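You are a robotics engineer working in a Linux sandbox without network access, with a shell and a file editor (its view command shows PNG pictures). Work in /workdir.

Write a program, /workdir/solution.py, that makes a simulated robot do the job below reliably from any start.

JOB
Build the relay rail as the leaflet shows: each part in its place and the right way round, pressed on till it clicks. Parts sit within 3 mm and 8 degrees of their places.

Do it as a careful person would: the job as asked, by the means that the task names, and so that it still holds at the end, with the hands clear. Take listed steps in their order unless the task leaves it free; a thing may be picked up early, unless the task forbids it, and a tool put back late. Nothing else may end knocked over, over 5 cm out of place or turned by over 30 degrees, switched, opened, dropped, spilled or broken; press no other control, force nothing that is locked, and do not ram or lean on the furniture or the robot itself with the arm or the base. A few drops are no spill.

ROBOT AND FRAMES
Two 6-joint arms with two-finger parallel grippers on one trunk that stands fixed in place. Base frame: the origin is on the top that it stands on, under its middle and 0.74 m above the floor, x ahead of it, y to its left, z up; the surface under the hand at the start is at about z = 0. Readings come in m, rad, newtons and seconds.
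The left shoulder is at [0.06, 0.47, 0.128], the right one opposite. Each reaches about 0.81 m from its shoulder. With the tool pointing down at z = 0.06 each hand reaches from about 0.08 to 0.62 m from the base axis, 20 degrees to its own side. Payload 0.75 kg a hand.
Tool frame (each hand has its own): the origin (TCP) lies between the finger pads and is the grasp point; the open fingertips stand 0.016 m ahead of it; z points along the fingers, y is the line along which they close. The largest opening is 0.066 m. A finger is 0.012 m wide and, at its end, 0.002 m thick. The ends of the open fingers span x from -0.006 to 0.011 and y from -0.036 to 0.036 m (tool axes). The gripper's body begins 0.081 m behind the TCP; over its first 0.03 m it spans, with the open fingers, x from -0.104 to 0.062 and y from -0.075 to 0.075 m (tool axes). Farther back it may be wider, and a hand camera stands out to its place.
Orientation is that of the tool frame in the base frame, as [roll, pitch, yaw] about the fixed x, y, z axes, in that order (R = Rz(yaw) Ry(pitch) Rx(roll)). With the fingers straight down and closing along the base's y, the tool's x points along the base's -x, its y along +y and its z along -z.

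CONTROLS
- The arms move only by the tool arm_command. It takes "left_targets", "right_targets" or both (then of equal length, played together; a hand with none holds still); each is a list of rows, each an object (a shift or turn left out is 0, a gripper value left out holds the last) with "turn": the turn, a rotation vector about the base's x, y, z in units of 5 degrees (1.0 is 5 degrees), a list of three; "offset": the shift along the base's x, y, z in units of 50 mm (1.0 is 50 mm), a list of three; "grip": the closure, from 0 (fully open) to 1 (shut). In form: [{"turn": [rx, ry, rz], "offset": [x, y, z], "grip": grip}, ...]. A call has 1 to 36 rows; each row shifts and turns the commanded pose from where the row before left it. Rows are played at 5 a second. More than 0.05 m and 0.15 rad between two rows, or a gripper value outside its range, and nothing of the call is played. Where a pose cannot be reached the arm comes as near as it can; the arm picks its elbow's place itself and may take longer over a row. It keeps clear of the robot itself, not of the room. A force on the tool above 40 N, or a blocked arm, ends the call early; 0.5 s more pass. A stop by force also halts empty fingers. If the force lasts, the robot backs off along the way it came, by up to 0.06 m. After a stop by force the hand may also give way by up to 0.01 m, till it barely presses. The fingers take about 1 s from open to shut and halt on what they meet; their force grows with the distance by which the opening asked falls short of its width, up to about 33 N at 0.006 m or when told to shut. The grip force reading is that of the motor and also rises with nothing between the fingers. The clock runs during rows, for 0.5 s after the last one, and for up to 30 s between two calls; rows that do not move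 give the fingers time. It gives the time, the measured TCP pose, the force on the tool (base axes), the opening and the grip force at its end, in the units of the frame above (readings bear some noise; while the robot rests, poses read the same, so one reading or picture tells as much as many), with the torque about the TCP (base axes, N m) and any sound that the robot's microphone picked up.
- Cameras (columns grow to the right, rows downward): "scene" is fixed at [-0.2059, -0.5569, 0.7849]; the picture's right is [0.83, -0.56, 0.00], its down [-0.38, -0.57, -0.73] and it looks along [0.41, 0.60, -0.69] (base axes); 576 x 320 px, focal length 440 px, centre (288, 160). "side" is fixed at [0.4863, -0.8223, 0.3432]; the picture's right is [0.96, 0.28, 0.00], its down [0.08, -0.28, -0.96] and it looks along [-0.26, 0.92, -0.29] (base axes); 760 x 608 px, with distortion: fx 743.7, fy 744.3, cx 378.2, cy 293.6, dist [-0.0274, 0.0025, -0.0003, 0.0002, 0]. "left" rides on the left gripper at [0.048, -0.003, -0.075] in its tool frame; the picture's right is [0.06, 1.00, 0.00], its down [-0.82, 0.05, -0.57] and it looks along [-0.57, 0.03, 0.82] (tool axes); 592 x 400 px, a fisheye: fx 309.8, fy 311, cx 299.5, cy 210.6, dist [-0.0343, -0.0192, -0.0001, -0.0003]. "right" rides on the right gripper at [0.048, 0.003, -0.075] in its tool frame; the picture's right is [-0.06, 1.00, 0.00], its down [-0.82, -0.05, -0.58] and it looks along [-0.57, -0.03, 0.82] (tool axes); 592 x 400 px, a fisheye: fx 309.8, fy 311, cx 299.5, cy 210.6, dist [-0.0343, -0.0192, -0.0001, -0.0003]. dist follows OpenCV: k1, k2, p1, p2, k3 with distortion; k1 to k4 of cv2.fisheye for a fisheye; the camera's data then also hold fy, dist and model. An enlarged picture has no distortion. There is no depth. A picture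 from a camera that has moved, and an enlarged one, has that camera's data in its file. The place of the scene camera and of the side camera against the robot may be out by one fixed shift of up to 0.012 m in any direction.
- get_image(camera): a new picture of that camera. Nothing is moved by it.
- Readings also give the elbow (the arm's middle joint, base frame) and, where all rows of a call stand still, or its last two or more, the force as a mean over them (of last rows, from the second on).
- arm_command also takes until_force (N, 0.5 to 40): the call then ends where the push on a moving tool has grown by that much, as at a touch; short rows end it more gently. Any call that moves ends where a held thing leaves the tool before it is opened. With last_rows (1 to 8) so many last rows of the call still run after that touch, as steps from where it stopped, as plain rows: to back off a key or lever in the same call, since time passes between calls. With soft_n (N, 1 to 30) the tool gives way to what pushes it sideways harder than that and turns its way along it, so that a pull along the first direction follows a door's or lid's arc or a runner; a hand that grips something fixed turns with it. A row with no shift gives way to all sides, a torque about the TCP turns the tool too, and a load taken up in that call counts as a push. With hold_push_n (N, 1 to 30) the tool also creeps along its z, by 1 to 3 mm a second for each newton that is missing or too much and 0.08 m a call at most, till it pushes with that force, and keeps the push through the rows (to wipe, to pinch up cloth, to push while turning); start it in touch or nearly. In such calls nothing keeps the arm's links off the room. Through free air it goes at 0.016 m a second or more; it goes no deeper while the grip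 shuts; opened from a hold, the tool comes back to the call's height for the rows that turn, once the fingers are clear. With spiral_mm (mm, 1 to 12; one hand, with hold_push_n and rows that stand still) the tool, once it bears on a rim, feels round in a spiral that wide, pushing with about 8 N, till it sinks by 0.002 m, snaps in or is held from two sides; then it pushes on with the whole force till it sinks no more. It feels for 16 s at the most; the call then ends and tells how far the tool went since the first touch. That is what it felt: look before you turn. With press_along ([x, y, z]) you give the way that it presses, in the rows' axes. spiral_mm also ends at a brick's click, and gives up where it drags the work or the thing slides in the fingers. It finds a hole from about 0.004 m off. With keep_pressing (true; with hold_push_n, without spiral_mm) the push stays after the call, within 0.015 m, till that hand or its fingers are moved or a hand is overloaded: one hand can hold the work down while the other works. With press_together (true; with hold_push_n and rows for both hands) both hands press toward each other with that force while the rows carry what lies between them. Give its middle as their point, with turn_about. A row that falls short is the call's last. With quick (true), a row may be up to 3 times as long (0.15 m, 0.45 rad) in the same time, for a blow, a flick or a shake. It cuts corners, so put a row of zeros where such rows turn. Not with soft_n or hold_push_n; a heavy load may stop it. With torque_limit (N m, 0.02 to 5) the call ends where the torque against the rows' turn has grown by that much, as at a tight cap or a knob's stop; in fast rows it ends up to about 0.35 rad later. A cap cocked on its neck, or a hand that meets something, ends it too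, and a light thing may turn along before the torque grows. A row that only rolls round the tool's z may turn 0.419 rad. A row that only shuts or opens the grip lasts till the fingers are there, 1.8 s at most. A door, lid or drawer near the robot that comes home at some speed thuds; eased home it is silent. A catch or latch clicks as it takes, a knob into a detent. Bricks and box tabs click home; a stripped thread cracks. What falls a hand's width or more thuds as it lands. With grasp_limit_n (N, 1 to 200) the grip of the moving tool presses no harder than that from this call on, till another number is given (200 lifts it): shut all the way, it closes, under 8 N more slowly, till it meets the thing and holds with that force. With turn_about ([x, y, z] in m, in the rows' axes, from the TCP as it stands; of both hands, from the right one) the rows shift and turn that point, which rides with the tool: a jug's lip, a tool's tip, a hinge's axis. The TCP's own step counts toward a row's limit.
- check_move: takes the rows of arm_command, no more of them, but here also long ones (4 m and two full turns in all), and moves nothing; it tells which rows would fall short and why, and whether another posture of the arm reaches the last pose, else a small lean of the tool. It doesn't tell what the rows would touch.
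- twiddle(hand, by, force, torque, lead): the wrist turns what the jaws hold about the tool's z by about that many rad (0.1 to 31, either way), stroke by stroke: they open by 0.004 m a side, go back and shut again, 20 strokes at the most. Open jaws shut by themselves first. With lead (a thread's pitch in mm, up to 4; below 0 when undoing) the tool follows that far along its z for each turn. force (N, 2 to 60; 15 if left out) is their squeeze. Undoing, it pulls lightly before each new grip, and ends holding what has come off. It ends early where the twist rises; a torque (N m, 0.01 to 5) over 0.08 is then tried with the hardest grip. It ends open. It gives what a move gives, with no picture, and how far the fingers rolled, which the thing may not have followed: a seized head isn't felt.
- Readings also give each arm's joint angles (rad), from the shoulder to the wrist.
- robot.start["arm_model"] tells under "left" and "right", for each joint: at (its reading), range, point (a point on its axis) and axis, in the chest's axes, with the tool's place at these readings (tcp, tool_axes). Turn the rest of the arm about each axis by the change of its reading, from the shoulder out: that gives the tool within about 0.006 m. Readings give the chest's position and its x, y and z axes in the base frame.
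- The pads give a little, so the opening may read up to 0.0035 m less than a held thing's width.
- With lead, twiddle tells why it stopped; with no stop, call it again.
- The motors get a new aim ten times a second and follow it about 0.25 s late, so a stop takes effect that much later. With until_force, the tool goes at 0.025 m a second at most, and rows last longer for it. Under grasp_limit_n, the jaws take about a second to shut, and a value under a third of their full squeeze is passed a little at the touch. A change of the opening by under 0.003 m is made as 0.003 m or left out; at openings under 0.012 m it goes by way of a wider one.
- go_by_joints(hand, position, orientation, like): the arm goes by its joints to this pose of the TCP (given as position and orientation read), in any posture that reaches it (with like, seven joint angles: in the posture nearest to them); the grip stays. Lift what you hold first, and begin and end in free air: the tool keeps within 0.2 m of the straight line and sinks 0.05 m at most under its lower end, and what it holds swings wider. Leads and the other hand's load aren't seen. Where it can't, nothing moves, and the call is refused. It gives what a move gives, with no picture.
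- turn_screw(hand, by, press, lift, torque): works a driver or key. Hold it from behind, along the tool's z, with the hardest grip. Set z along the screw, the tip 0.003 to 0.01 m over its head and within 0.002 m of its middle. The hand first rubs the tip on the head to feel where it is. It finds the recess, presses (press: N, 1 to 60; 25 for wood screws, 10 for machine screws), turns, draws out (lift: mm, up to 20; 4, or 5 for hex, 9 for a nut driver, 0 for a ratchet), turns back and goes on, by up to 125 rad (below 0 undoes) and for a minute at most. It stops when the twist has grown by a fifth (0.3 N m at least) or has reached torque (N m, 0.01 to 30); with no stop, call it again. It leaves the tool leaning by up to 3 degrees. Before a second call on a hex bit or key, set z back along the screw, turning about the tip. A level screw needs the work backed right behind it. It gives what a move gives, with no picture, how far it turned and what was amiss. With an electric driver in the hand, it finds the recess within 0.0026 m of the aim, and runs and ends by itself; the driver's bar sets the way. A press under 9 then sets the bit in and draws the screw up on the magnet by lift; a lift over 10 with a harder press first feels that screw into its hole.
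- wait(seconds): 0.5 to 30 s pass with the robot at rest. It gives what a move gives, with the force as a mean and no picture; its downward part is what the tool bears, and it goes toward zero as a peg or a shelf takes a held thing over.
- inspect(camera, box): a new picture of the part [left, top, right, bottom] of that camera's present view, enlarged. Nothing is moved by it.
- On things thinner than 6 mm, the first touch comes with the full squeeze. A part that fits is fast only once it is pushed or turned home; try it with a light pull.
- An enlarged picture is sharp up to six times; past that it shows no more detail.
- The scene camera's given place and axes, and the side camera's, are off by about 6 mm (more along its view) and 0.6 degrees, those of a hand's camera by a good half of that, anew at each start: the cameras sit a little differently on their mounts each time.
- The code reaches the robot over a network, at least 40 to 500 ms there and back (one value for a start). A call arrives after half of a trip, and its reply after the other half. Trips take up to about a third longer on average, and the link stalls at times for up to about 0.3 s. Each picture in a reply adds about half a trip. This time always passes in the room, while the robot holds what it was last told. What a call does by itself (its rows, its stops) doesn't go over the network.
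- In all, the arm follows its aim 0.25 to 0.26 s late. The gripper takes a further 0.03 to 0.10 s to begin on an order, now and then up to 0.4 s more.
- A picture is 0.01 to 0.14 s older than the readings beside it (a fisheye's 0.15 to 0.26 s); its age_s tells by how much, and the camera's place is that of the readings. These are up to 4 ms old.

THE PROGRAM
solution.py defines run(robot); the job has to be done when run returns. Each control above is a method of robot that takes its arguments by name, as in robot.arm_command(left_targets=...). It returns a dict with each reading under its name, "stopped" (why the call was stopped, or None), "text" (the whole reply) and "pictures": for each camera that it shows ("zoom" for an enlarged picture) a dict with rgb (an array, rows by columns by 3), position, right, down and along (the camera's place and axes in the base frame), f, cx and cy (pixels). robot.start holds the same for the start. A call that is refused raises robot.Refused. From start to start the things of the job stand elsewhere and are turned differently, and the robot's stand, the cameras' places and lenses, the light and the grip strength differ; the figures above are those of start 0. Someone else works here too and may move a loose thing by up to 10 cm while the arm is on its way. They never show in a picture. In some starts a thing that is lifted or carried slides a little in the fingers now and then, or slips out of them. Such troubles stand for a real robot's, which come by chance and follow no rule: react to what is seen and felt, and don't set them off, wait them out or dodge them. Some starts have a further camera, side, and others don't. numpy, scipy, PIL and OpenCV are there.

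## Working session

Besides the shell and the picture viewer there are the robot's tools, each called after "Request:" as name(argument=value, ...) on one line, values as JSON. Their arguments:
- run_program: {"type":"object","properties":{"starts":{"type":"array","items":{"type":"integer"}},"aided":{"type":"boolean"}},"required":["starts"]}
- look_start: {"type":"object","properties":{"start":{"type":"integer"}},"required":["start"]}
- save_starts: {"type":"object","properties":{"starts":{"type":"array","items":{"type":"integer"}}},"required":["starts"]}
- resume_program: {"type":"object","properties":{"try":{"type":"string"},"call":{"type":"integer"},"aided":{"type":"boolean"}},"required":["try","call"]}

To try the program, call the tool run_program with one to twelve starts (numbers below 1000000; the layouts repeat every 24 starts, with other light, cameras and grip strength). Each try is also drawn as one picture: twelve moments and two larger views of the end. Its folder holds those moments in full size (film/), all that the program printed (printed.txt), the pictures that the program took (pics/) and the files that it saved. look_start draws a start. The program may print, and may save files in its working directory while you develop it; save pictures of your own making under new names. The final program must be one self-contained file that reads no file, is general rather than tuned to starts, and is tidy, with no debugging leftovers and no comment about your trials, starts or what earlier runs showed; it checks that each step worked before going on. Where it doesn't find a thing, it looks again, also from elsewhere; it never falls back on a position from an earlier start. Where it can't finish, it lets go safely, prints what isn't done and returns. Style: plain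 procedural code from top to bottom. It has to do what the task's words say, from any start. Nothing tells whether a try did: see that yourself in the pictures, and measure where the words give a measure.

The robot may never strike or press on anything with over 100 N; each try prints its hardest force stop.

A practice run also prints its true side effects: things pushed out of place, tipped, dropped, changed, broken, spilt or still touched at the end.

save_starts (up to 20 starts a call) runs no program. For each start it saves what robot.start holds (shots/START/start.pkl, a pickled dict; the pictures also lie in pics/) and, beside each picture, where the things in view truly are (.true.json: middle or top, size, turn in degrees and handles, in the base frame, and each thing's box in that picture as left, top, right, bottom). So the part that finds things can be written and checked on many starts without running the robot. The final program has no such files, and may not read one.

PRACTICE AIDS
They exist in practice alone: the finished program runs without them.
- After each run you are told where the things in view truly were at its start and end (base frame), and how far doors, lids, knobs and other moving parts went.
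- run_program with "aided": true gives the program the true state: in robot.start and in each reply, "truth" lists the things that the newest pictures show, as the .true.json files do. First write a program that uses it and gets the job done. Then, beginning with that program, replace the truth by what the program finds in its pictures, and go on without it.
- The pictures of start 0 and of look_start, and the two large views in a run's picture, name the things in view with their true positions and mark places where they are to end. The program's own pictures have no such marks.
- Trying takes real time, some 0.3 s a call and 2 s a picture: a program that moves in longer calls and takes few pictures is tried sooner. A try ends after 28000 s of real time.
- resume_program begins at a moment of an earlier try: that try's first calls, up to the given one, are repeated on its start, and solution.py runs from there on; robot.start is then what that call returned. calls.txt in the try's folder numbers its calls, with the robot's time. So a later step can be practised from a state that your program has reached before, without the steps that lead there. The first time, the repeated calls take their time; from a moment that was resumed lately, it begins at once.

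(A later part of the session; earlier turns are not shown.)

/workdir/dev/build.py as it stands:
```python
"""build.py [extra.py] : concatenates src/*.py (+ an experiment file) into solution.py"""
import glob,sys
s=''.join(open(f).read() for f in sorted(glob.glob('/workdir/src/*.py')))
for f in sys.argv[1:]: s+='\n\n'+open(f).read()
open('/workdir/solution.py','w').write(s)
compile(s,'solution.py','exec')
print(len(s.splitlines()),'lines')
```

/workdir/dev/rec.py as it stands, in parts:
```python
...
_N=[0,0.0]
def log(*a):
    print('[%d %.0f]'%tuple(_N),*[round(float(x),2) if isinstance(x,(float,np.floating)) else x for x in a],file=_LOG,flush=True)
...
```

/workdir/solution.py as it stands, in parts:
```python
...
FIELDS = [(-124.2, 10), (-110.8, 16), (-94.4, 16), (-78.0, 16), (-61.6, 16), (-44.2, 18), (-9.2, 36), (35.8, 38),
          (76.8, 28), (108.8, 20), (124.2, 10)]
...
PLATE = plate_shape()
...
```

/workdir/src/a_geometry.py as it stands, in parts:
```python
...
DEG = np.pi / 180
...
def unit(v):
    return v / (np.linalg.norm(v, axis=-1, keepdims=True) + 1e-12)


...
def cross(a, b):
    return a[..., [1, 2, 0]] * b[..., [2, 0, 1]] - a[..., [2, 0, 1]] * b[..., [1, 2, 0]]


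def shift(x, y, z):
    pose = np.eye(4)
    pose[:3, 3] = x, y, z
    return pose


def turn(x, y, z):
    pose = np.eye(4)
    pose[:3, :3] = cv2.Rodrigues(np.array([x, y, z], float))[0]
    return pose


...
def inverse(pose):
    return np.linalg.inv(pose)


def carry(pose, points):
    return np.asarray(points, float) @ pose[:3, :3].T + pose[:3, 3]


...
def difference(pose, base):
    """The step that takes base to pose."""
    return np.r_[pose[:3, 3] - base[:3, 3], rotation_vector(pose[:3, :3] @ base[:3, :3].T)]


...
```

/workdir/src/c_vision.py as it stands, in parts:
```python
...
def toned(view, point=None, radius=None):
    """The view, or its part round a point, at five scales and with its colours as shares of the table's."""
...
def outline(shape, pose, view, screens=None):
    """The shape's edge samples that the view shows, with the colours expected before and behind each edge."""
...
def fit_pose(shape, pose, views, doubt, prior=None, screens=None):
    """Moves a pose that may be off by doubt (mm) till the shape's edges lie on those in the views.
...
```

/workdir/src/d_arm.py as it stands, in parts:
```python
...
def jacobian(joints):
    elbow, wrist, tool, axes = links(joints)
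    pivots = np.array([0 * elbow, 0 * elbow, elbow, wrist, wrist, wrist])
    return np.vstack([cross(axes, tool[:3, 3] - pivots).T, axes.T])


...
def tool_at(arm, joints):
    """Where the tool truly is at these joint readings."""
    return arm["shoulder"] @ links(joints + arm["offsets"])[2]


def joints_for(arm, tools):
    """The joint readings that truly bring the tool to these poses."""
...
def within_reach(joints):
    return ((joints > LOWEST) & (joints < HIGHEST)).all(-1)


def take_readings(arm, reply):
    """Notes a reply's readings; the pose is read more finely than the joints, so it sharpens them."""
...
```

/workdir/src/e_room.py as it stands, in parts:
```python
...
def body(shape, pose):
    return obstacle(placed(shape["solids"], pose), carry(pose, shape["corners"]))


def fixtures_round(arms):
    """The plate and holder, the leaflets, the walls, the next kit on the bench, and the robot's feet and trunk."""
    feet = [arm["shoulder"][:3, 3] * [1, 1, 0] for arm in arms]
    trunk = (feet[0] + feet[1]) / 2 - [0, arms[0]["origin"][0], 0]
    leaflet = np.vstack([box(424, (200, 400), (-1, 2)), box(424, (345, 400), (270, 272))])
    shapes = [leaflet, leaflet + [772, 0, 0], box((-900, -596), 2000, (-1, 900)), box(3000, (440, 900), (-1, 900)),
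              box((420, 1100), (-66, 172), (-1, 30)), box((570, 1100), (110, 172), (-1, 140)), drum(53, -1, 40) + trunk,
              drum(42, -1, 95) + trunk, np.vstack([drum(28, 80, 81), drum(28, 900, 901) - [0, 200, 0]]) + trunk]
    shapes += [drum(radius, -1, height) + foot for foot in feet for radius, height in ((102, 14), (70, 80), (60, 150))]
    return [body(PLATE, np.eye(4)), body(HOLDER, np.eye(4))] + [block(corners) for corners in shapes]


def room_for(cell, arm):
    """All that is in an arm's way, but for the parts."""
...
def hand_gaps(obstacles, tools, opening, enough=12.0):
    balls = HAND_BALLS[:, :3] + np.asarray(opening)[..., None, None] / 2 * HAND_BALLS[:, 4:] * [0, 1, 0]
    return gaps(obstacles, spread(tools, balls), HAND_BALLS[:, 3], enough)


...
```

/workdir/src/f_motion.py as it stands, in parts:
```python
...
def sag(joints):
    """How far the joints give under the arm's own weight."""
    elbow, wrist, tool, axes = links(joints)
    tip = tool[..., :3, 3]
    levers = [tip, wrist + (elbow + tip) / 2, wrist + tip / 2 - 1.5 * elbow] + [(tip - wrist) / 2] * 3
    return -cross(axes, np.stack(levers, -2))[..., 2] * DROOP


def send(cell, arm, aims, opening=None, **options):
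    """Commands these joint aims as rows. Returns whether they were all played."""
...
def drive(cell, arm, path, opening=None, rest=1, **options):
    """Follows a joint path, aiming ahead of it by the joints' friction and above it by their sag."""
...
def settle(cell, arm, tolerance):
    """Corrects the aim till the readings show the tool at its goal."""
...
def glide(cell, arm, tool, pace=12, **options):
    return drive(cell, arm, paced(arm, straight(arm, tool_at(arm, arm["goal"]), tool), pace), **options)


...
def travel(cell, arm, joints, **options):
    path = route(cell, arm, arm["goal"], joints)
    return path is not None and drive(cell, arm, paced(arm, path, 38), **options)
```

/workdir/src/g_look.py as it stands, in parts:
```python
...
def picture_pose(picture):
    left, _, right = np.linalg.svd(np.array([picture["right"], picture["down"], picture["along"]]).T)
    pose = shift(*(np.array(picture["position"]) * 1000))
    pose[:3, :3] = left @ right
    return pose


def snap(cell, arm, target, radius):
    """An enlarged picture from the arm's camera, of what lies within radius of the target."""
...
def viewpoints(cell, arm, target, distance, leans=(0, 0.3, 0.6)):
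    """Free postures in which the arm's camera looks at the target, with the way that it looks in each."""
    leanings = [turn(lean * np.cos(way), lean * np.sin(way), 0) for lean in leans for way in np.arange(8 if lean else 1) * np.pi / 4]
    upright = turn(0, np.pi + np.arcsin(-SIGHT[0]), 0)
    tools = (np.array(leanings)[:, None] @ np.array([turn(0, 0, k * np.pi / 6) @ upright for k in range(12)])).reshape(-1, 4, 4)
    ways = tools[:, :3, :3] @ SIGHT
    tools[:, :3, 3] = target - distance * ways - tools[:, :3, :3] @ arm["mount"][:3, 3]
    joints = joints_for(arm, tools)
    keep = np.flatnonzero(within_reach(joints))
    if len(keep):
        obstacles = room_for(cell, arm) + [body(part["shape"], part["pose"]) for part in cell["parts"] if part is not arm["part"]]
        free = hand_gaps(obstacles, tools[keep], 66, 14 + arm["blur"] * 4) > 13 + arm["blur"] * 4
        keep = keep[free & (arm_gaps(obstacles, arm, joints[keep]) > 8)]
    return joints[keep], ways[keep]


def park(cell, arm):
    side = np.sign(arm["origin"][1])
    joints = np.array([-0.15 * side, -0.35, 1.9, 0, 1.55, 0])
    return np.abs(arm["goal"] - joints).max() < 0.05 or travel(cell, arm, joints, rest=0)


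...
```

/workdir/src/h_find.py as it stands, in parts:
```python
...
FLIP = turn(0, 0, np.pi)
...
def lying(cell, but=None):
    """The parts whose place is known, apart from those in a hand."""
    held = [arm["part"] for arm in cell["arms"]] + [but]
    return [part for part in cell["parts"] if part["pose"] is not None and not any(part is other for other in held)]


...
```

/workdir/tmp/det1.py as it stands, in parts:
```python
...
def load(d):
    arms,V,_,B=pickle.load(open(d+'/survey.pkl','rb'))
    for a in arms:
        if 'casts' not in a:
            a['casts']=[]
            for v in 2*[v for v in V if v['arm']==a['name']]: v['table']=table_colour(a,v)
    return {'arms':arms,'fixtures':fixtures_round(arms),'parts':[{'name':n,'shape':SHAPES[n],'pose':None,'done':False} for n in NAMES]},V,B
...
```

```bash
cd /workdir && python - <<'E'
import re
for f in ('src/f_motion.py','src/g_look.py'):
    s=open(f).read()
    s=s.replace('room_for(cell, arm) + [body(part["shape"], part["pose"]) for part in cell["parts"] if part is not arm["part"]]','room_for(cell, arm) + bodies(cell)')
    open(f,'w').write(s)
s=open('src/h_find.py').read()
m=re.search(r'def lying\(.*?\n\n\n',s,re.S);s=s.replace(m.group(0),'');open('src/h_find.py','w').write(s)
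r=open('src/e_room.py').read()
r=r.replace('def fixtures_round(',m.group(0)+'def bodies(cell, but=None):\n    return [body(part["shape"], part["pose"]) for part in lying(cell, but)]\n\n\ndef fixtures_round(')
open('src/e_room.py','w').write(r)
E
cat >> dev/rec.py <<'E'
def checkpoint(cell,tag=''):
    c={k:v for k,v in cell.items() if k not in('robot','reply')};sh=[p.pop('shape') for p in cell['parts']]
    _pk.dump(c,open('cp%d.pkl'%_N[0],'wb'))
    for p,s in zip(cell['parts'],sh): p['shape']=s
    log('CHECKPOINT',tag)
def restore(robot,path):
    cell=_pk.load(open('/workdir/runs/'+path,'rb'));cell['robot']=robot;_N[0]=int(path.split('cp')[-1][:-4])
    for p in cell['parts']: p['shape']=SHAPES[p['name']]
    return cell
def save_view(view,items,name):
    im=(255*(view['rgb']/255)**.7).astype(np.uint8)
    for it in items:
        for p in outline(it[0],it[1],view)['pixels']: cv2.circle(im,tuple(np.round(p*16).astype(int).tolist()),18,it[2] if len(it)>2 else (255,0,255),-1,cv2.LINE_AA,4)
    cv2.imwrite('v%04d_%s.jpg'%(_N[0],name.replace(' ','_')),im[...,::-1])
def side_zoom(cell,point,radius=45,name='side'):
    l,r=[a['shoulder'][:3,3] for a in cell['arms']];d=l-r;B=shift(*((l+r)/2*[1,1,0]))@turn(0,0,np.arctan2(d[1],d[0])-np.pi/2)@shift(-60,0,0)
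    st=_pk.load(open('/workdir/shots/%d/start.pkl'%(int(_os.getcwd().split('start')[-1].split('_')[0])%24),'rb'))['pictures'];cam='side' if 'side' in st else 'scene';p=st[cam]
    L=carry(inverse(B@picture_pose(p)),point);u=L[:2]/L[2]*p['f']+[p['cx'],p['cy']];h=radius/L[2]*p['f']
    im=cell['robot'].inspect(camera=cam,box=[int(x) for x in np.r_[u-h,u+h]])['pictures']['zoom']['rgb']
    cv2.imwrite('v%04d_%s.jpg'%(_N[0],name),(255*(im[...,::-1]/255)**.7).astype(np.uint8))
E
cat > tmp/mkcp.py <<'E'
from det1 import *
for st,n in ((0,169),):
    d=f'runs/013_start{st}';cell,V,B=load(d)
    for p,(nm,P,s) in zip(cell['parts'],pickle.load(open(d+'/found.pkl','rb'))): p.update(pose=P,score=s,way=0.);p.pop('shape')
    pickle.dump(cell,open(d+f'/cp{n}.pkl','wb'))
E
python tmp/mkcp.py
cat > tmp/x_lib.py <<'E'
PINCH=np.array([3.5,0,12])
def grasp_pose(point,closing,approach):
    g=np.eye(4);c=np.array(closing,float);a=unit(np.array(approach,float));g[:3,:3]=np.column_stack([cross(c,a),c,a]);g[:3,3]=point-g[:3,:3]@PINCH;return g
def dd(a,b,S=None):
    m=np.eye(4) if S is None else shift(*S['middle'])
    return difference(a@m,b@m)*[1,1,1,57.3,57.3,57.3]
def stereo(cell,arm,part,n=2):
    S=part['shape'];t=carry(part['pose'],S['middle']);J,W=viewpoints(cell,arm,t,175,(0.3,.6));seen=[];V=[]
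    for k in range(n):
        c=np.abs(J-arm['goal']).max(1)*.5+(0 if k==0 else np.max([W@w for w in seen],0)*3);i=c.argmin();seen.append(W[i])
        if travel(cell,arm,J[i],rest=2): V.append(toned(snap(cell,arm,t,np.linalg.norm(S['size'])/2+12)))
    P,s,C=fit_pose(S,part['pose'],V,5);log('stereo',s,dd(P,part['pose'],S),carry(P,S['corners'])[:,2].min());part['pose']=P
    save_view(V[-1],[(S,P)],'stereo')
def now(arm): return tool_at(arm,arm['joints'])
def state(cell,arm,ref):
    r=cell['reply'];h=arm['name'];return dd(now(arm),ref),'F',np.array(r[h+'_ft_force']),'o',arm['opening'],r[h+'_grip_force']
def x_pick(cell,arm,part,G,w):
    S=part['shape'];R=np.linalg.norm(S['size'])/2+10
    pre=part['pose']@G@shift(0,0,-40);log('travel',travel(cell,arm,joints_for(arm,pre),opening=min(66,w+14),rest=2))
    v=toned(snap(cell,arm,carry(part['pose'],S['middle']),R));P,s,C=fit_pose(S,part['pose'],[v],4,(part['pose'],np.diag([.3,.3,300,3e4,3e4,100])));log('pre',s,dd(P,part['pose'],S));part['pose']=P
    save_view(v,[(S,P)],'pre')
    glide(cell,arm,P@G);log('down',*state(cell,arm,P@G));settle(cell,arm,.9);log('settled',*state(cell,arm,P@G))
    H=inverse(now(arm))@P
    send(cell,arm,np.zeros((0,6)));r=cell['robot'].arm_command(**{arm['name']+'_targets':[{'grip':1.}]});take_readings(arm,r);cell['reply']=r;log('shut',*state(cell,arm,P@G))
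    side_zoom(cell,carry(P,S['middle']))
    arm['part'],arm['hold']=part,H
    glide(cell,arm,shift(0,0,35)@P@G,rest=2);log('up',*state(cell,arm,shift(0,0,35)@P@G))
    x_hand(cell,arm)
def x_hand(cell,arm):
    S=arm['part']['shape'];P=now(arm)@arm['hold'];v=toned(snap(cell,arm,carry(P,S['middle']),np.linalg.norm(S['size'])/2+10))
    Q,s,C=fit_pose(S,P,[v],4,(P,np.diag([.3,.3,.3,100,100,100])));H=inverse(now(arm))@Q;log('hand',s,dd(H,arm['hold'],S),'sd',np.sqrt(np.diag(inverse(C)))*[1,1,1,57,57,57],'mid',carry(H,S['middle']),'y',H[1,:3]);arm['hold']=H
    save_view(v,[(S,Q),(PLATE,np.eye(4),(0,255,255))],'hand')
def x_grip(cell,arm,o):
    r=cell['robot'].arm_command(**{arm['name']+'_targets':[{'grip':float(1-min(o,66)/66)}]});take_readings(arm,r);cell['reply']=r
def seat_of(k): return shift(FIELDS[k][0],0,10.5)
E
cat > tmp/x_1.py <<'E'
def run(robot):
    cell=restore(robot,'013_start0/cp169.pkl');arm=cell['arms'][0];part=cell['parts'][17];S=part['shape']
    stereo(cell,arm,part)
    opts=[(np.abs(joints_for(arm,part['pose']@G)[5])+np.abs(joints_for(arm,seat_of(0)@F@G)[5]),G,F) for G in [grasp_pose(np.array([0,0,31.]),[0,s,0],[0,0,-1]) for s in (1,-1)] for F in (np.eye(4),FLIP)]
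    _,G,F=min(opts,key=lambda o:o[0]);x_pick(cell,arm,part,G,40)
    seat=seat_of(0)@F;T=seat@inverse(arm['hold'])
    log('travel',travel(cell,arm,joints_for(arm,shift(0,0,20)@T)));glide(cell,arm,shift(0,0,8)@T,pace=6);log(*state(cell,arm,T));settle(cell,arm,.7);log(*state(cell,arm,T))
    x_hand(cell,arm);side_zoom(cell,seat[:3,3]+[0,0,10]);T=seat@inverse(arm['hold']);checkpoint(cell)
    for z in (6,4,3,2,1,0,-1,-2,-4,-6,-8,-11,-14):
        ok=drive(cell,arm,[joints_for(arm,shift(0,0,z)@T)]);log(z,*state(cell,arm,T))
        if not ok: break
    side_zoom(cell,seat[:3,3]+[0,0,10])
    drive(cell,arm,[joints_for(arm,shift(0,0,0)@T)]);log(*state(cell,arm,T))
    x_hand(cell,arm);x_grip(cell,arm,52);arm['part']=None;part['pose']=seat;glide(cell,arm,shift(0,0,40)@T)
    stereo(cell,arm,part);checkpoint(cell)
E
python dev/build.py tmp/x_lib.py tmp/x_1.py dev/rec.py
```

```text
1306 lines
```

Request:
resume_program(try="013_start0", call=169)

```text
start 0: the program ran to its end; ended at 322 s after 46 calls; force stops 0; side effects: none; picture: runs/014_start0/film.png
truly, at the start (base frame, m): end stop middle [0.198, 0.301, 0.021], turned -95.0 degrees; earth terminal middle [0.082, 0.091, 0.008], turned -105.0 degrees; neutral terminal middle [0.334, 0.183, 0.008], turned -103.0 degrees; line terminal middle [0.217, 0.193, 0.008], turned -110.0 degrees; line terminal middle [0.107, 0.254, 0.008], turned 138.0 degrees; fuse terminal middle [0.39, 0.286, 0.009], turned -159.0 degrees; rail power supply middle [0.109, -0.095, 0.018], turned -85.0 degrees; rail socket middle [0.309, -0.258, 0.016], turned 179.0 degrees; rail socket middle [0.217, -0.243, 0.016], turned 105.0 degrees; rail socket middle [0.36, -0.354, 0.01], turned -90.0 degrees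; end stop middle [0.38, 0.389, 0.021], turned -69.0 degrees; terminal bridge middle [0.189, -0.017, 0.005], turned -104.0 degrees; fuse carrier middle [0.311, 0.047, 0.016], turned 91.0 degrees; lamp module middle [0.363, 0.048, 0.005], turned 107.0 degrees; lamp module middle [0.243, 0.055, 0.013], turned -36.0 degrees; lamp module middle [0.278, -0.06, 0.014], turned 1.0 degrees
truly, at the end (base frame, m): end stop middle [0.275, 0.124, 0.033], turned -90.0 degrees; earth terminal middle [0.082, 0.091, 0.008], turned -105.0 degrees; neutral terminal middle [0.334, 0.183, 0.008], turned -103.0 degrees; line terminal middle [0.217, 0.193, 0.008], turned -110.0 degrees; line terminal middle [0.107, 0.254, 0.008], turned 138.0 degrees; fuse terminal middle [0.39, 0.286, 0.009], turned -159.0 degrees; rail power supply middle [0.109, -0.095, 0.018], turned -85.0 degrees; rail socket middle [0.309, -0.258, 0.016], turned 179.0 degrees; rail socket middle [0.217, -0.243, 0.016], turned 105.0 degrees; rail socket middle [0.36, -0.354, 0.01], turned -90.0 degrees; end stop middle [0.38, 0.389, 0.021], turned -69.0 degrees; terminal bridge middle [0.189, -0.017, 0.005], turned -104.0 degrees; fuse carrier middle [0.311, 0.047, 0.016], turned 91.0 degrees; lamp module middle [0.363, 0.048, 0.005], turned 107.0 degrees; lamp module middle [0.243, 0.055, 0.013], turned -36.0 degrees; lamp module middle [0.278, -0.06, 0.014], turned 1.0 degrees
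real 44 cpu 1
```

```bash
cd /workdir && cut -c1-260 runs/014_start0/log.txt; tail -1 runs/014_start0/calls.txt; cat tmp/mont.py; cat > dev/sheet.py <<'E'
import sys,glob,cv2,numpy as np
fs=[f for g in sys.argv[3:] for f in sorted(glob.glob(g))];n=int(sys.argv[1]);s=int(sys.argv[2]);ims=[]
for f in fs:
    im=cv2.resize(cv2.imread(f),(s,s),interpolation=cv2.INTER_AREA);cv2.putText(im,f.split('/')[-1][:-4],(3,13),0,.42,(0,255,255),1);ims.append(im)
ims+=[ims[0]*0]*(-len(ims)%n)
cv2.imwrite('/workdir/tmp/m.png',np.vstack([np.hstack(ims[i:i+n]) for i in range(0,len(ims),n)]))
E
python dev/sheet.py 4 380 'runs/014_start0/v*.jpg'
```

```text
[173 269] stereo 0.52 [ 0.14  0.06  0.09 -0.65  0.27  0.39] -0.49
[174 273] travel True
[175 273] pre 0.48 [ 0.09 -0.18 -0.05  0.04 -0.51 -0.36]
[176 276] down [-1.42 -0.9   0.22  0.   -0.1   0.2 ] F [-0.5 -1.2  4.9] o 54.0 0.2
[181 282] settled [-0.34 -0.72 -0.75 -0.2   0.06  0.01] F [ 0.3 -1.   4.2] o 54.0 0.1
[182 283] shut [-0.46 -0.81 -0.9  -0.13  0.14  0.09] F [ 5.7 -4.1  4.7] o 38.8 33.0
[184 285] up [ 0.87  0.28  1.41  0.26 -0.33  0.22] F [ 1.4 -1.2 -7.2] o 38.8 33.4
[185 285] hand 0.66 [-0.7  -0.82  0.28  0.02  0.11 -0.02] sd [0.17 0.24 0.34 0.85 0.22 0.44] mid [ 2.51  0.   21.53] y [-0. -1. -0.]
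[186 288] travel True
[187 290] [ 1.24  1.    7.79 -0.08  0.12 -0.07] F [ 0.9 -0.2  4.1] o 38.8 33.1
[191 295] [-0.04 -0.37  7.94 -0.12  0.01 -0.22] F [ 0.4 -2.1 -7.2] o 38.8 33.1
[192 295] hand 0.56 [-0.17 -0.05  0.3  -0.15  0.23 -0.09] sd [0.17 0.24 0.36 0.89 0.21 0.44] mid [ 2.35 -0.05 21.83] y [-0.   -1.   -0.01]
[193 295] CHECKPOINT 
[194 296] 6 [-0.86 -1.38  5.58 -0.01  0.25  0.05] F [-0.8 -0.8  3.6] o 38.8 33.4
[195 298] 4 [-0.34 -1.24  4.16  0.01  0.12  0.01] F [-0.3 -1.   4. ] o 38.8 33.2
[196 299] 3 [-0.   -1.06  3.01  0.02  0.13  0.01] F [ 0.7 -0.6  4.7] o 38.8 33.2
[197 300] 2 [-0.37 -1.08  1.93  0.05  0.06  0.03] F [ 0.1 -0.8  4.2] o 38.8 33.2
[198 301] 1 [ 0.23 -0.47  0.85  0.16 -0.07  0.04] F [0.3 0.  2.6] o 38.8 33.2
[199 303] 0 [ 0.05 -0.46 -0.03  0.19 -0.14  0.06] F [ 1.5 -2.8  2.9] o 38.8 33.2
[200 304] -1 [ 0.14 -0.5  -0.11  0.2  -0.13 -0.01] F [ 1.4 -2.6  5.2] o 38.8 33.1
[201 305] -2 [ 0.14 -0.5  -0.11  0.2  -0.13 -0.01] F [ 2.5 -2.9  5.2] o 38.8 32.9
[202 306] -4 [ 0.37 -0.23 -0.17  0.26 -0.23  0.06] F [ 0.9 -1.   9.3] o 38.8 33.4
[203 308] -6 [ 0.96  0.07 -0.28  0.32 -0.34  0.09] F [ 1.1 -2.8 10.9] o 38.8 32.5
[204 309] REPLY None ['heard: snap']
[204 309] -8 [ 0.62 -0.09 -1.2   0.34 -0.4   0.08] F [ 1.5 -2.4 13.3] o 38.8 32.7
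[205 310] -11 [ 0.74  0.05 -1.26  0.39 -0.44  0.07] F [-0.8  1.6 21.7] o 38.8 32.9
[206 311] -14 [ 0.72  0.02 -1.34  0.42 -0.53  0.2 ] F [-1.9  2.5 25.5] o 38.8 32.9
[208 313] REPLY None ['heard: pop']
[208 313] [ 0.44  0.02  1.91  0.29 -0.23  0.16] F [ 0.2  0.  -5.9] o 38.8 33.5
[209 313] hand 0.33 [ 0.12  0.06 -0.13  1.35  0.61  0.48] sd [0.17 0.25 0.36 0.91 0.23 0.48] mid [ 2.46  0.01 21.71] y [ 0.01 -1.    0.02]
[215 322] stereo 0.57 [ 0.09 -0.03  1.32 -0.29 -0.27  0.15] 11.67
[215 322] CHECKPOINT 
215 322.2 s inspect
import sys,numpy as np
from PIL import Image, ImageDraw
def mont(files,out,cols=3,rot=False,scale=1.0,label=True):
    ims=[Image.open(f).convert('RGB') if isinstance(f,str) else Image.fromarray(f) for f in files]
    if rot: ims=[i.rotate(180) for i in ims]
    if scale!=1: ims=[i.resize((int(i.width*scale),int(i.height*scale)),Image.LANCZOS) for i in ims]
    w=max(i.width for i in ims);h=max(i.height for i in ims)
    cols=min(cols,len(ims))
    rows=(len(ims)+cols-1)//cols
    M=Image.new('RGB',(w*cols,h*rows))
    for k,i in enumerate(ims):
        M.paste(i,(k%cols*w,k//cols*h))
        if label: ImageDraw.Draw(M).text((k%cols*w+2,k//cols*h+2),files[k].split('/')[-1][:-4] if isinstance(files[k],str) else str(k),fill=(255,0,255))
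    M.save(out)
if __name__=='__main__':
    import argparse
    p=argparse.ArgumentParser();p.add_argument('files',nargs='+');p.add_argument('-o',default='/workdir/tmp/m.png');p.add_argument('-c',type=int,default=3);p.add_argument('-r',action='store_true');p.add_argument('-s',type=float,default=1)
    a=p.parse_args();mont(a.files,a.o,a.c,a.r,a.s)
```

View /workdir/tmp/m.png

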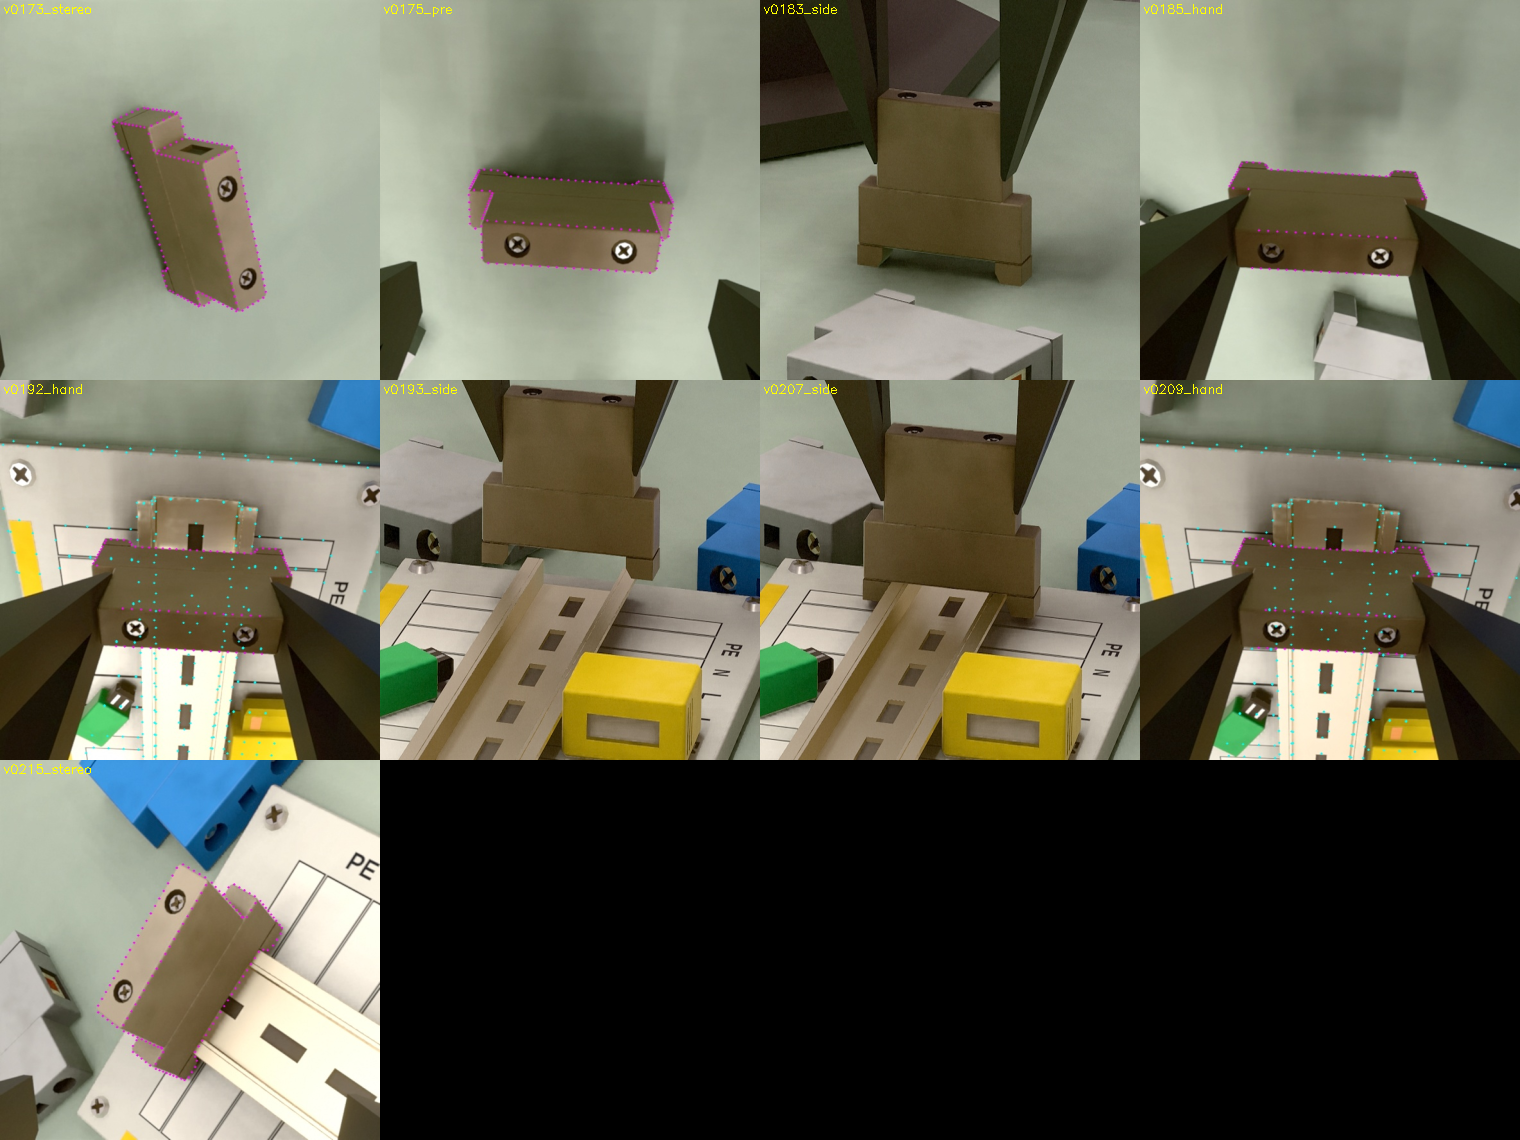

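```bash
cd /workdir
cat > tmp/x_2.py <<'E'
def run(robot):
    cell=restore(robot,'013_start0/cp169.pkl');D=[]
    for arm,x in zip(cell['arms'],(-125,105)):
        x_grip(cell,arm,0)
        for az in (0,90,180,270):
            T=shift(x,-35,8)@turn(0,0,az*DEG)@grasp_pose(np.zeros(3),[0,1,0],[.64,0,-.77])@shift(0,0,-9)
            if not within_reach(joints_for(arm,T)): T=T@FLIP
            if not within_reach(joints_for(arm,T)) or hand_gaps(cell['fixtures'][1:]+bodies(cell),shift(0,0,5)@T,0)<4: continue
            if not travel(cell,arm,joints_for(arm,shift(0,0,20)@T)): continue
            glide(cell,arm,shift(0,0,3)@T);d=[]
            for z in (-3,-8,-13,-18,-23,-28):
                ok=drive(cell,arm,[joints_for(arm,shift(0,0,z)@T)],rest=3);r=cell['reply'];h=arm['name']
                if not ok: break
                if z in(-3,-13,-28): log(az,z,*state(cell,arm,T))
                d.append((joints_for(dict(arm,shoulder=np.eye(4),offsets=0),arm['aim']),arm['joints'],np.r_[r[h+'_ft_force'],np.array(r[h+'_wrist_torque'])*1000]))
            D.append(np.array(d));glide(cell,arm,shift(0,0,20)@T)
        park(cell,arm)
    _pk.dump(D,open('D.pkl','wb'))
E
python dev/build.py tmp/x_lib.py tmp/x_2.py dev/rec.py
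```

```text
1309 lines
```

Request:
resume_program(try="013_start0", call=169)

```text
start 0: the program ran to its end; ended at 387 s after 55 calls; force stops 4, the hardest at 56 N; side effects: none; picture: runs/015_start0/film.png
truly, at the start (base frame, m): end stop middle [0.198, 0.301, 0.021], turned -95.0 degrees; earth terminal middle [0.082, 0.091, 0.008], turned -105.0 degrees; neutral terminal middle [0.334, 0.183, 0.008], turned -103.0 degrees; line terminal middle [0.217, 0.193, 0.008], turned -110.0 degrees; line terminal middle [0.107, 0.254, 0.008], turned 138.0 degrees; fuse terminal middle [0.39, 0.286, 0.009], turned -159.0 degrees; rail power supply middle [0.109, -0.095, 0.018], turned -85.0 degrees; rail socket middle [0.309, -0.258, 0.016], turned 179.0 degrees; rail socket middle [0.217, -0.243, 0.016], turned 105.0 degrees; rail socket middle [0.36, -0.354, 0.01], turned -90.0 degrees; end stop middle [0.38, 0.389, 0.021], turned -69.0 degrees; terminal bridge middle [0.189, -0.017, 0.005], turned -104.0 degrees; fuse carrier middle [0.311, 0.047, 0.016], turned 91.0 degrees; lamp module middle [0.363, 0.048, 0.005], turned 107.0 degrees; lamp module middle [0.243, 0.055, 0.013], turned -36.0 degrees; lamp module middle [0.278, -0.06, 0.014], turned 1.0 degrees
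truly, at the end (base frame, m): end stop middle [0.198, 0.301, 0.021], turned -95.0 degrees; earth terminal middle [0.082, 0.091, 0.008], turned -105.0 degrees; neutral terminal middle [0.334, 0.183, 0.008], turned -103.0 degrees; line terminal middle [0.217, 0.193, 0.008], turned -110.0 degrees; line terminal middle [0.107, 0.254, 0.008], turned 138.0 degrees; fuse terminal middle [0.39, 0.286, 0.009], turned -159.0 degrees; rail power supply middle [0.109, -0.095, 0.018], turned -85.0 degrees; rail socket middle [0.309, -0.258, 0.016], turned 179.0 degrees; rail socket middle [0.217, -0.243, 0.016], turned 105.0 degrees; rail socket middle [0.36, -0.354, 0.01], turned -90.0 degrees; end stop middle [0.38, 0.389, 0.021], turned -69.0 degrees; terminal bridge middle [0.189, -0.017, 0.005], turned -104.0 degrees; fuse carrier middle [0.311, 0.047, 0.016], turned 91.0 degrees; lamp module middle [0.363, 0.048, 0.005], turned 107.0 degrees; lamp module middle [0.243, 0.055, 0.013], turned -36.0 degrees; lamp module middle [0.278, -0.06, 0.014], turned 1.0 degrees
real 61 cpu 0
```

```bash
cd /workdir && cut -c1-330 runs/015_start0/log.txt; python - <<'E'
import sys;sys.path.insert(0,"/workdir/dev")
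from lib import *
for d in pickle.load(open('runs/015_start0/D.pkl','rb')):
    if len(d)<3: continue
    e=(d[:,0]-d[:,1]+sag(d[:,1]));t=np.array([jacobian(q).T@w for a,q,w in d])/1000
    print('e',(e[-1]*1e3).round(),'t',t[-1].round(1),'K',np.array([-np.polyfit(e[:,k],t[:,k],1)[0] for k in range(6)]).round())
E
```

```text
[173 272] 0 -3 [-2.34  0.25  0.3   0.05 -0.17  0.5 ] F [-2.5  7.  14.8] o 0.0 24.3
[175 275] REPLY stopped in row 3 (left hand): the force on the tool passed its limit at 56 N (the readings are from after the stop); the commanded pose is now the measured one ['stops so far: 1, the hardest at 56 N', 'stopped in row 3 (left hand): the force on the tool passed its limit at 56 N (the readings are from after the st
[176 277] REPLY None ['stops so far: 1, the hardest at 56 N']
[177 283] REPLY None ['stops so far: 1, the hardest at 56 N']
[178 285] REPLY None ['stops so far: 1, the hardest at 56 N']
[179 286] REPLY None ['stops so far: 1, the hardest at 56 N']
[179 286] 90 -3 [ 1.99  0.05  2.26  0.29  0.75 -0.35] F [-0.4 -1.9  4.7] o 0.0 0.1
[180 288] REPLY None ['stops so far: 1, the hardest at 56 N']
[181 290] REPLY None ['stops so far: 1, the hardest at 56 N']
[181 290] 90 -13 [ 2.39  0.04  0.19  0.97  0.52 -0.52] F [-7.1  7.  20.3] o 0.0 0.0
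[182 291] REPLY None ['stops so far: 1, the hardest at 56 N']
[183 292] REPLY stopped in row 3 (left hand): the force on the tool passed its limit at 46 N (the readings are from after the stop); the commanded pose is now the measured one ['stops so far: 2, the hardest at 56 N', 'stopped in row 3 (left hand): the force on the tool passed its limit at 46 N (the readings are from after the st
[184 294] REPLY None ['stops so far: 2, the hardest at 56 N']
[185 298] REPLY None ['stops so far: 2, the hardest at 56 N']
[186 300] REPLY None ['stops so far: 2, the hardest at 56 N']
[187 302] REPLY None ['stops so far: 2, the hardest at 56 N']
[187 302] 180 -3 [ 2.68  0.26  3.15  1.06 -0.32  0.54] F [ 0.9 -0.8  3.9] o 0.0 0.1
[188 303] REPLY None ['stops so far: 2, the hardest at 56 N']
[189 305] REPLY None ['stops so far: 2, the hardest at 56 N']
[189 305] 180 -13 [ 2.65  0.28  0.47  1.06 -0.27  0.53] F [-1.1 -0.9 15.5] o 0.2 0.8
[190 307] REPLY None ['stops so far: 2, the hardest at 56 N']
[191 308] REPLY None ['stops so far: 2, the hardest at 56 N']
[192 310] REPLY None ['stops so far: 2, the hardest at 56 N']
[192 310] 180 -28 [ 2.68 -0.09  0.36  1.57 -0.19  0.24] F [-0.6 -2.7 37.4] o 0.2 0.3
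[193 312] REPLY None ['stops so far: 2, the hardest at 56 N']
[194 320] REPLY None ['stops so far: 2, the hardest at 56 N']
[195 323] REPLY None ['stops so far: 2, the hardest at 56 N']
[196 324] REPLY None ['stops so far: 2, the hardest at 56 N']
[197 326] REPLY None ['stops so far: 2, the hardest at 56 N']
[197 326] 270 -3 [ 2.69 -1.    4.2  -0.17  0.79  0.34] F [0.3 2.  3.5] o 0.0 0.0
[198 328] REPLY None ['stops so far: 2, the hardest at 56 N']
[199 329] REPLY None ['stops so far: 2, the hardest at 56 N']
[199 329] 270 -13 [ 3.09 -0.41  0.28 -0.36  0.42  0.29] F [ 2.   2.2 14.2] o 0.0 0.0
[200 331] REPLY None ['stops so far: 2, the hardest at 56 N']
[201 333] REPLY None ['stops so far: 2, the hardest at 56 N']
[202 334] REPLY None ['stops so far: 2, the hardest at 56 N']
[202 334] 270 -28 [ 2.94 -0.21  0.22 -0.86 -0.12  0.57] F [-4.4 13.2 36.4] o 0.0 0.0
[203 336] REPLY None ['stops so far: 2, the hardest at 56 N']
[204 343] REPLY None ['stops so far: 2, the hardest at 56 N']
[205 344] REPLY None ['stops so far: 2, the hardest at 56 N']
[206 349] REPLY None ['stops so far: 2, the hardest at 56 N']
[207 351] REPLY None ['stops so far: 2, the hardest at 56 N']
[208 353] REPLY None ['stops so far: 2, the hardest at 56 N']
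[208 353] 0 -3 [ 0.12  3.71 -0.33  0.29  0.33 -0.38] F [1.5 1.9 8.7] o 0.0 22.9
[209 354] REPLY None ['stops so far: 2, the hardest at 56 N']
[210 356] REPLY None ['stops so far: 2, the hardest at 56 N']
[210 356] 0 -13 [ 0.05  3.57 -0.38  0.61  0.23 -0.29] F [ 1.   4.6 21.7] o 0.0 22.1
[211 358] REPLY None ['stops so far: 2, the hardest at 56 N']
[212 359] REPLY None ['stops so far: 2, the hardest at 56 N']
[213 360] REPLY stopped in row 4 (right hand): the force on the tool passed its limit at 43 N (the readings are from after the stop); the commanded pose is now the measured one ['stops so far: 3, the hardest at 56 N', 'stopped in row 4 (right hand): the force on the tool passed its limit at 43 N (the readings are from after the 
[214 362] REPLY None ['stops so far: 3, the hardest at 56 N']
[215 370] REPLY None ['stops so far: 3, the hardest at 56 N']
[216 371] REPLY None ['stops so far: 3, the hardest at 56 N']
[217 373] REPLY None ['stops so far: 3, the hardest at 56 N']
[218 375] REPLY None ['stops so far: 3, the hardest at 56 N']
[218 375] 180 -3 [-4.3  -0.27  5.3  -0.4  -0.9   0.28] F [0.9 0.4 4.5] o 0.0 0.0
[219 376] REPLY None ['stops so far: 3, the hardest at 56 N']
[220 378] REPLY None ['stops so far: 3, the hardest at 56 N']
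[220 378] 180 -13 [-3.83 -0.46 -0.06 -0.51 -0.25  0.16] F [ -6.1 -14.4  18.8] o 1.0 3.6
[221 380] REPLY None ['stops so far: 3, the hardest at 56 N']
[222 381] REPLY stopped in row 3 (right hand): the force on the tool passed its limit at 50 N (the readings are from after the stop); the commanded pose is now the measured one ['stops so far: 4, the hardest at 56 N', 'stopped in row 3 (right hand): the force on the tool passed its limit at 50 N (the readings are from after the 
[223 383] REPLY None ['stops so far: 4, the hardest at 56 N']
[224 387] REPLY None ['stops so far: 4, the hardest at 56 N']
e [ 12.  43.  23.   8. -50. -39.] t [ -0.9 -10.2  -0.9   0.3   4.2  -0. ] K [ 90. 266.  -0.  15. 161.   1.]
e [  9.  54.  28. -21. -61.  10.] t [ -0.5 -14.7  -5.9   1.3   4.7   0.1] K [104. 340. 611.  86. 100.  14.]
e [ -1.  51.  33.   6. -72.  42.] t [  1.  -12.4  -1.7  -1.1   6.1  -0.1] K [ 89. 290. 360.  87. 125.  12.]
e [  2.  51.  12.  14. -37.   4.] t [  0.5 -14.7  -6.2  -1.1   4.2   0. ] K [160. 311. 429.  65. 105.   1.]
e [  -6.   59.   24.  152.   -9. -172.] t [-0.  -8.5  1.6 -0.4  2.  -0. ] K [  3. 244. 445.  56. 349.   0.]
```

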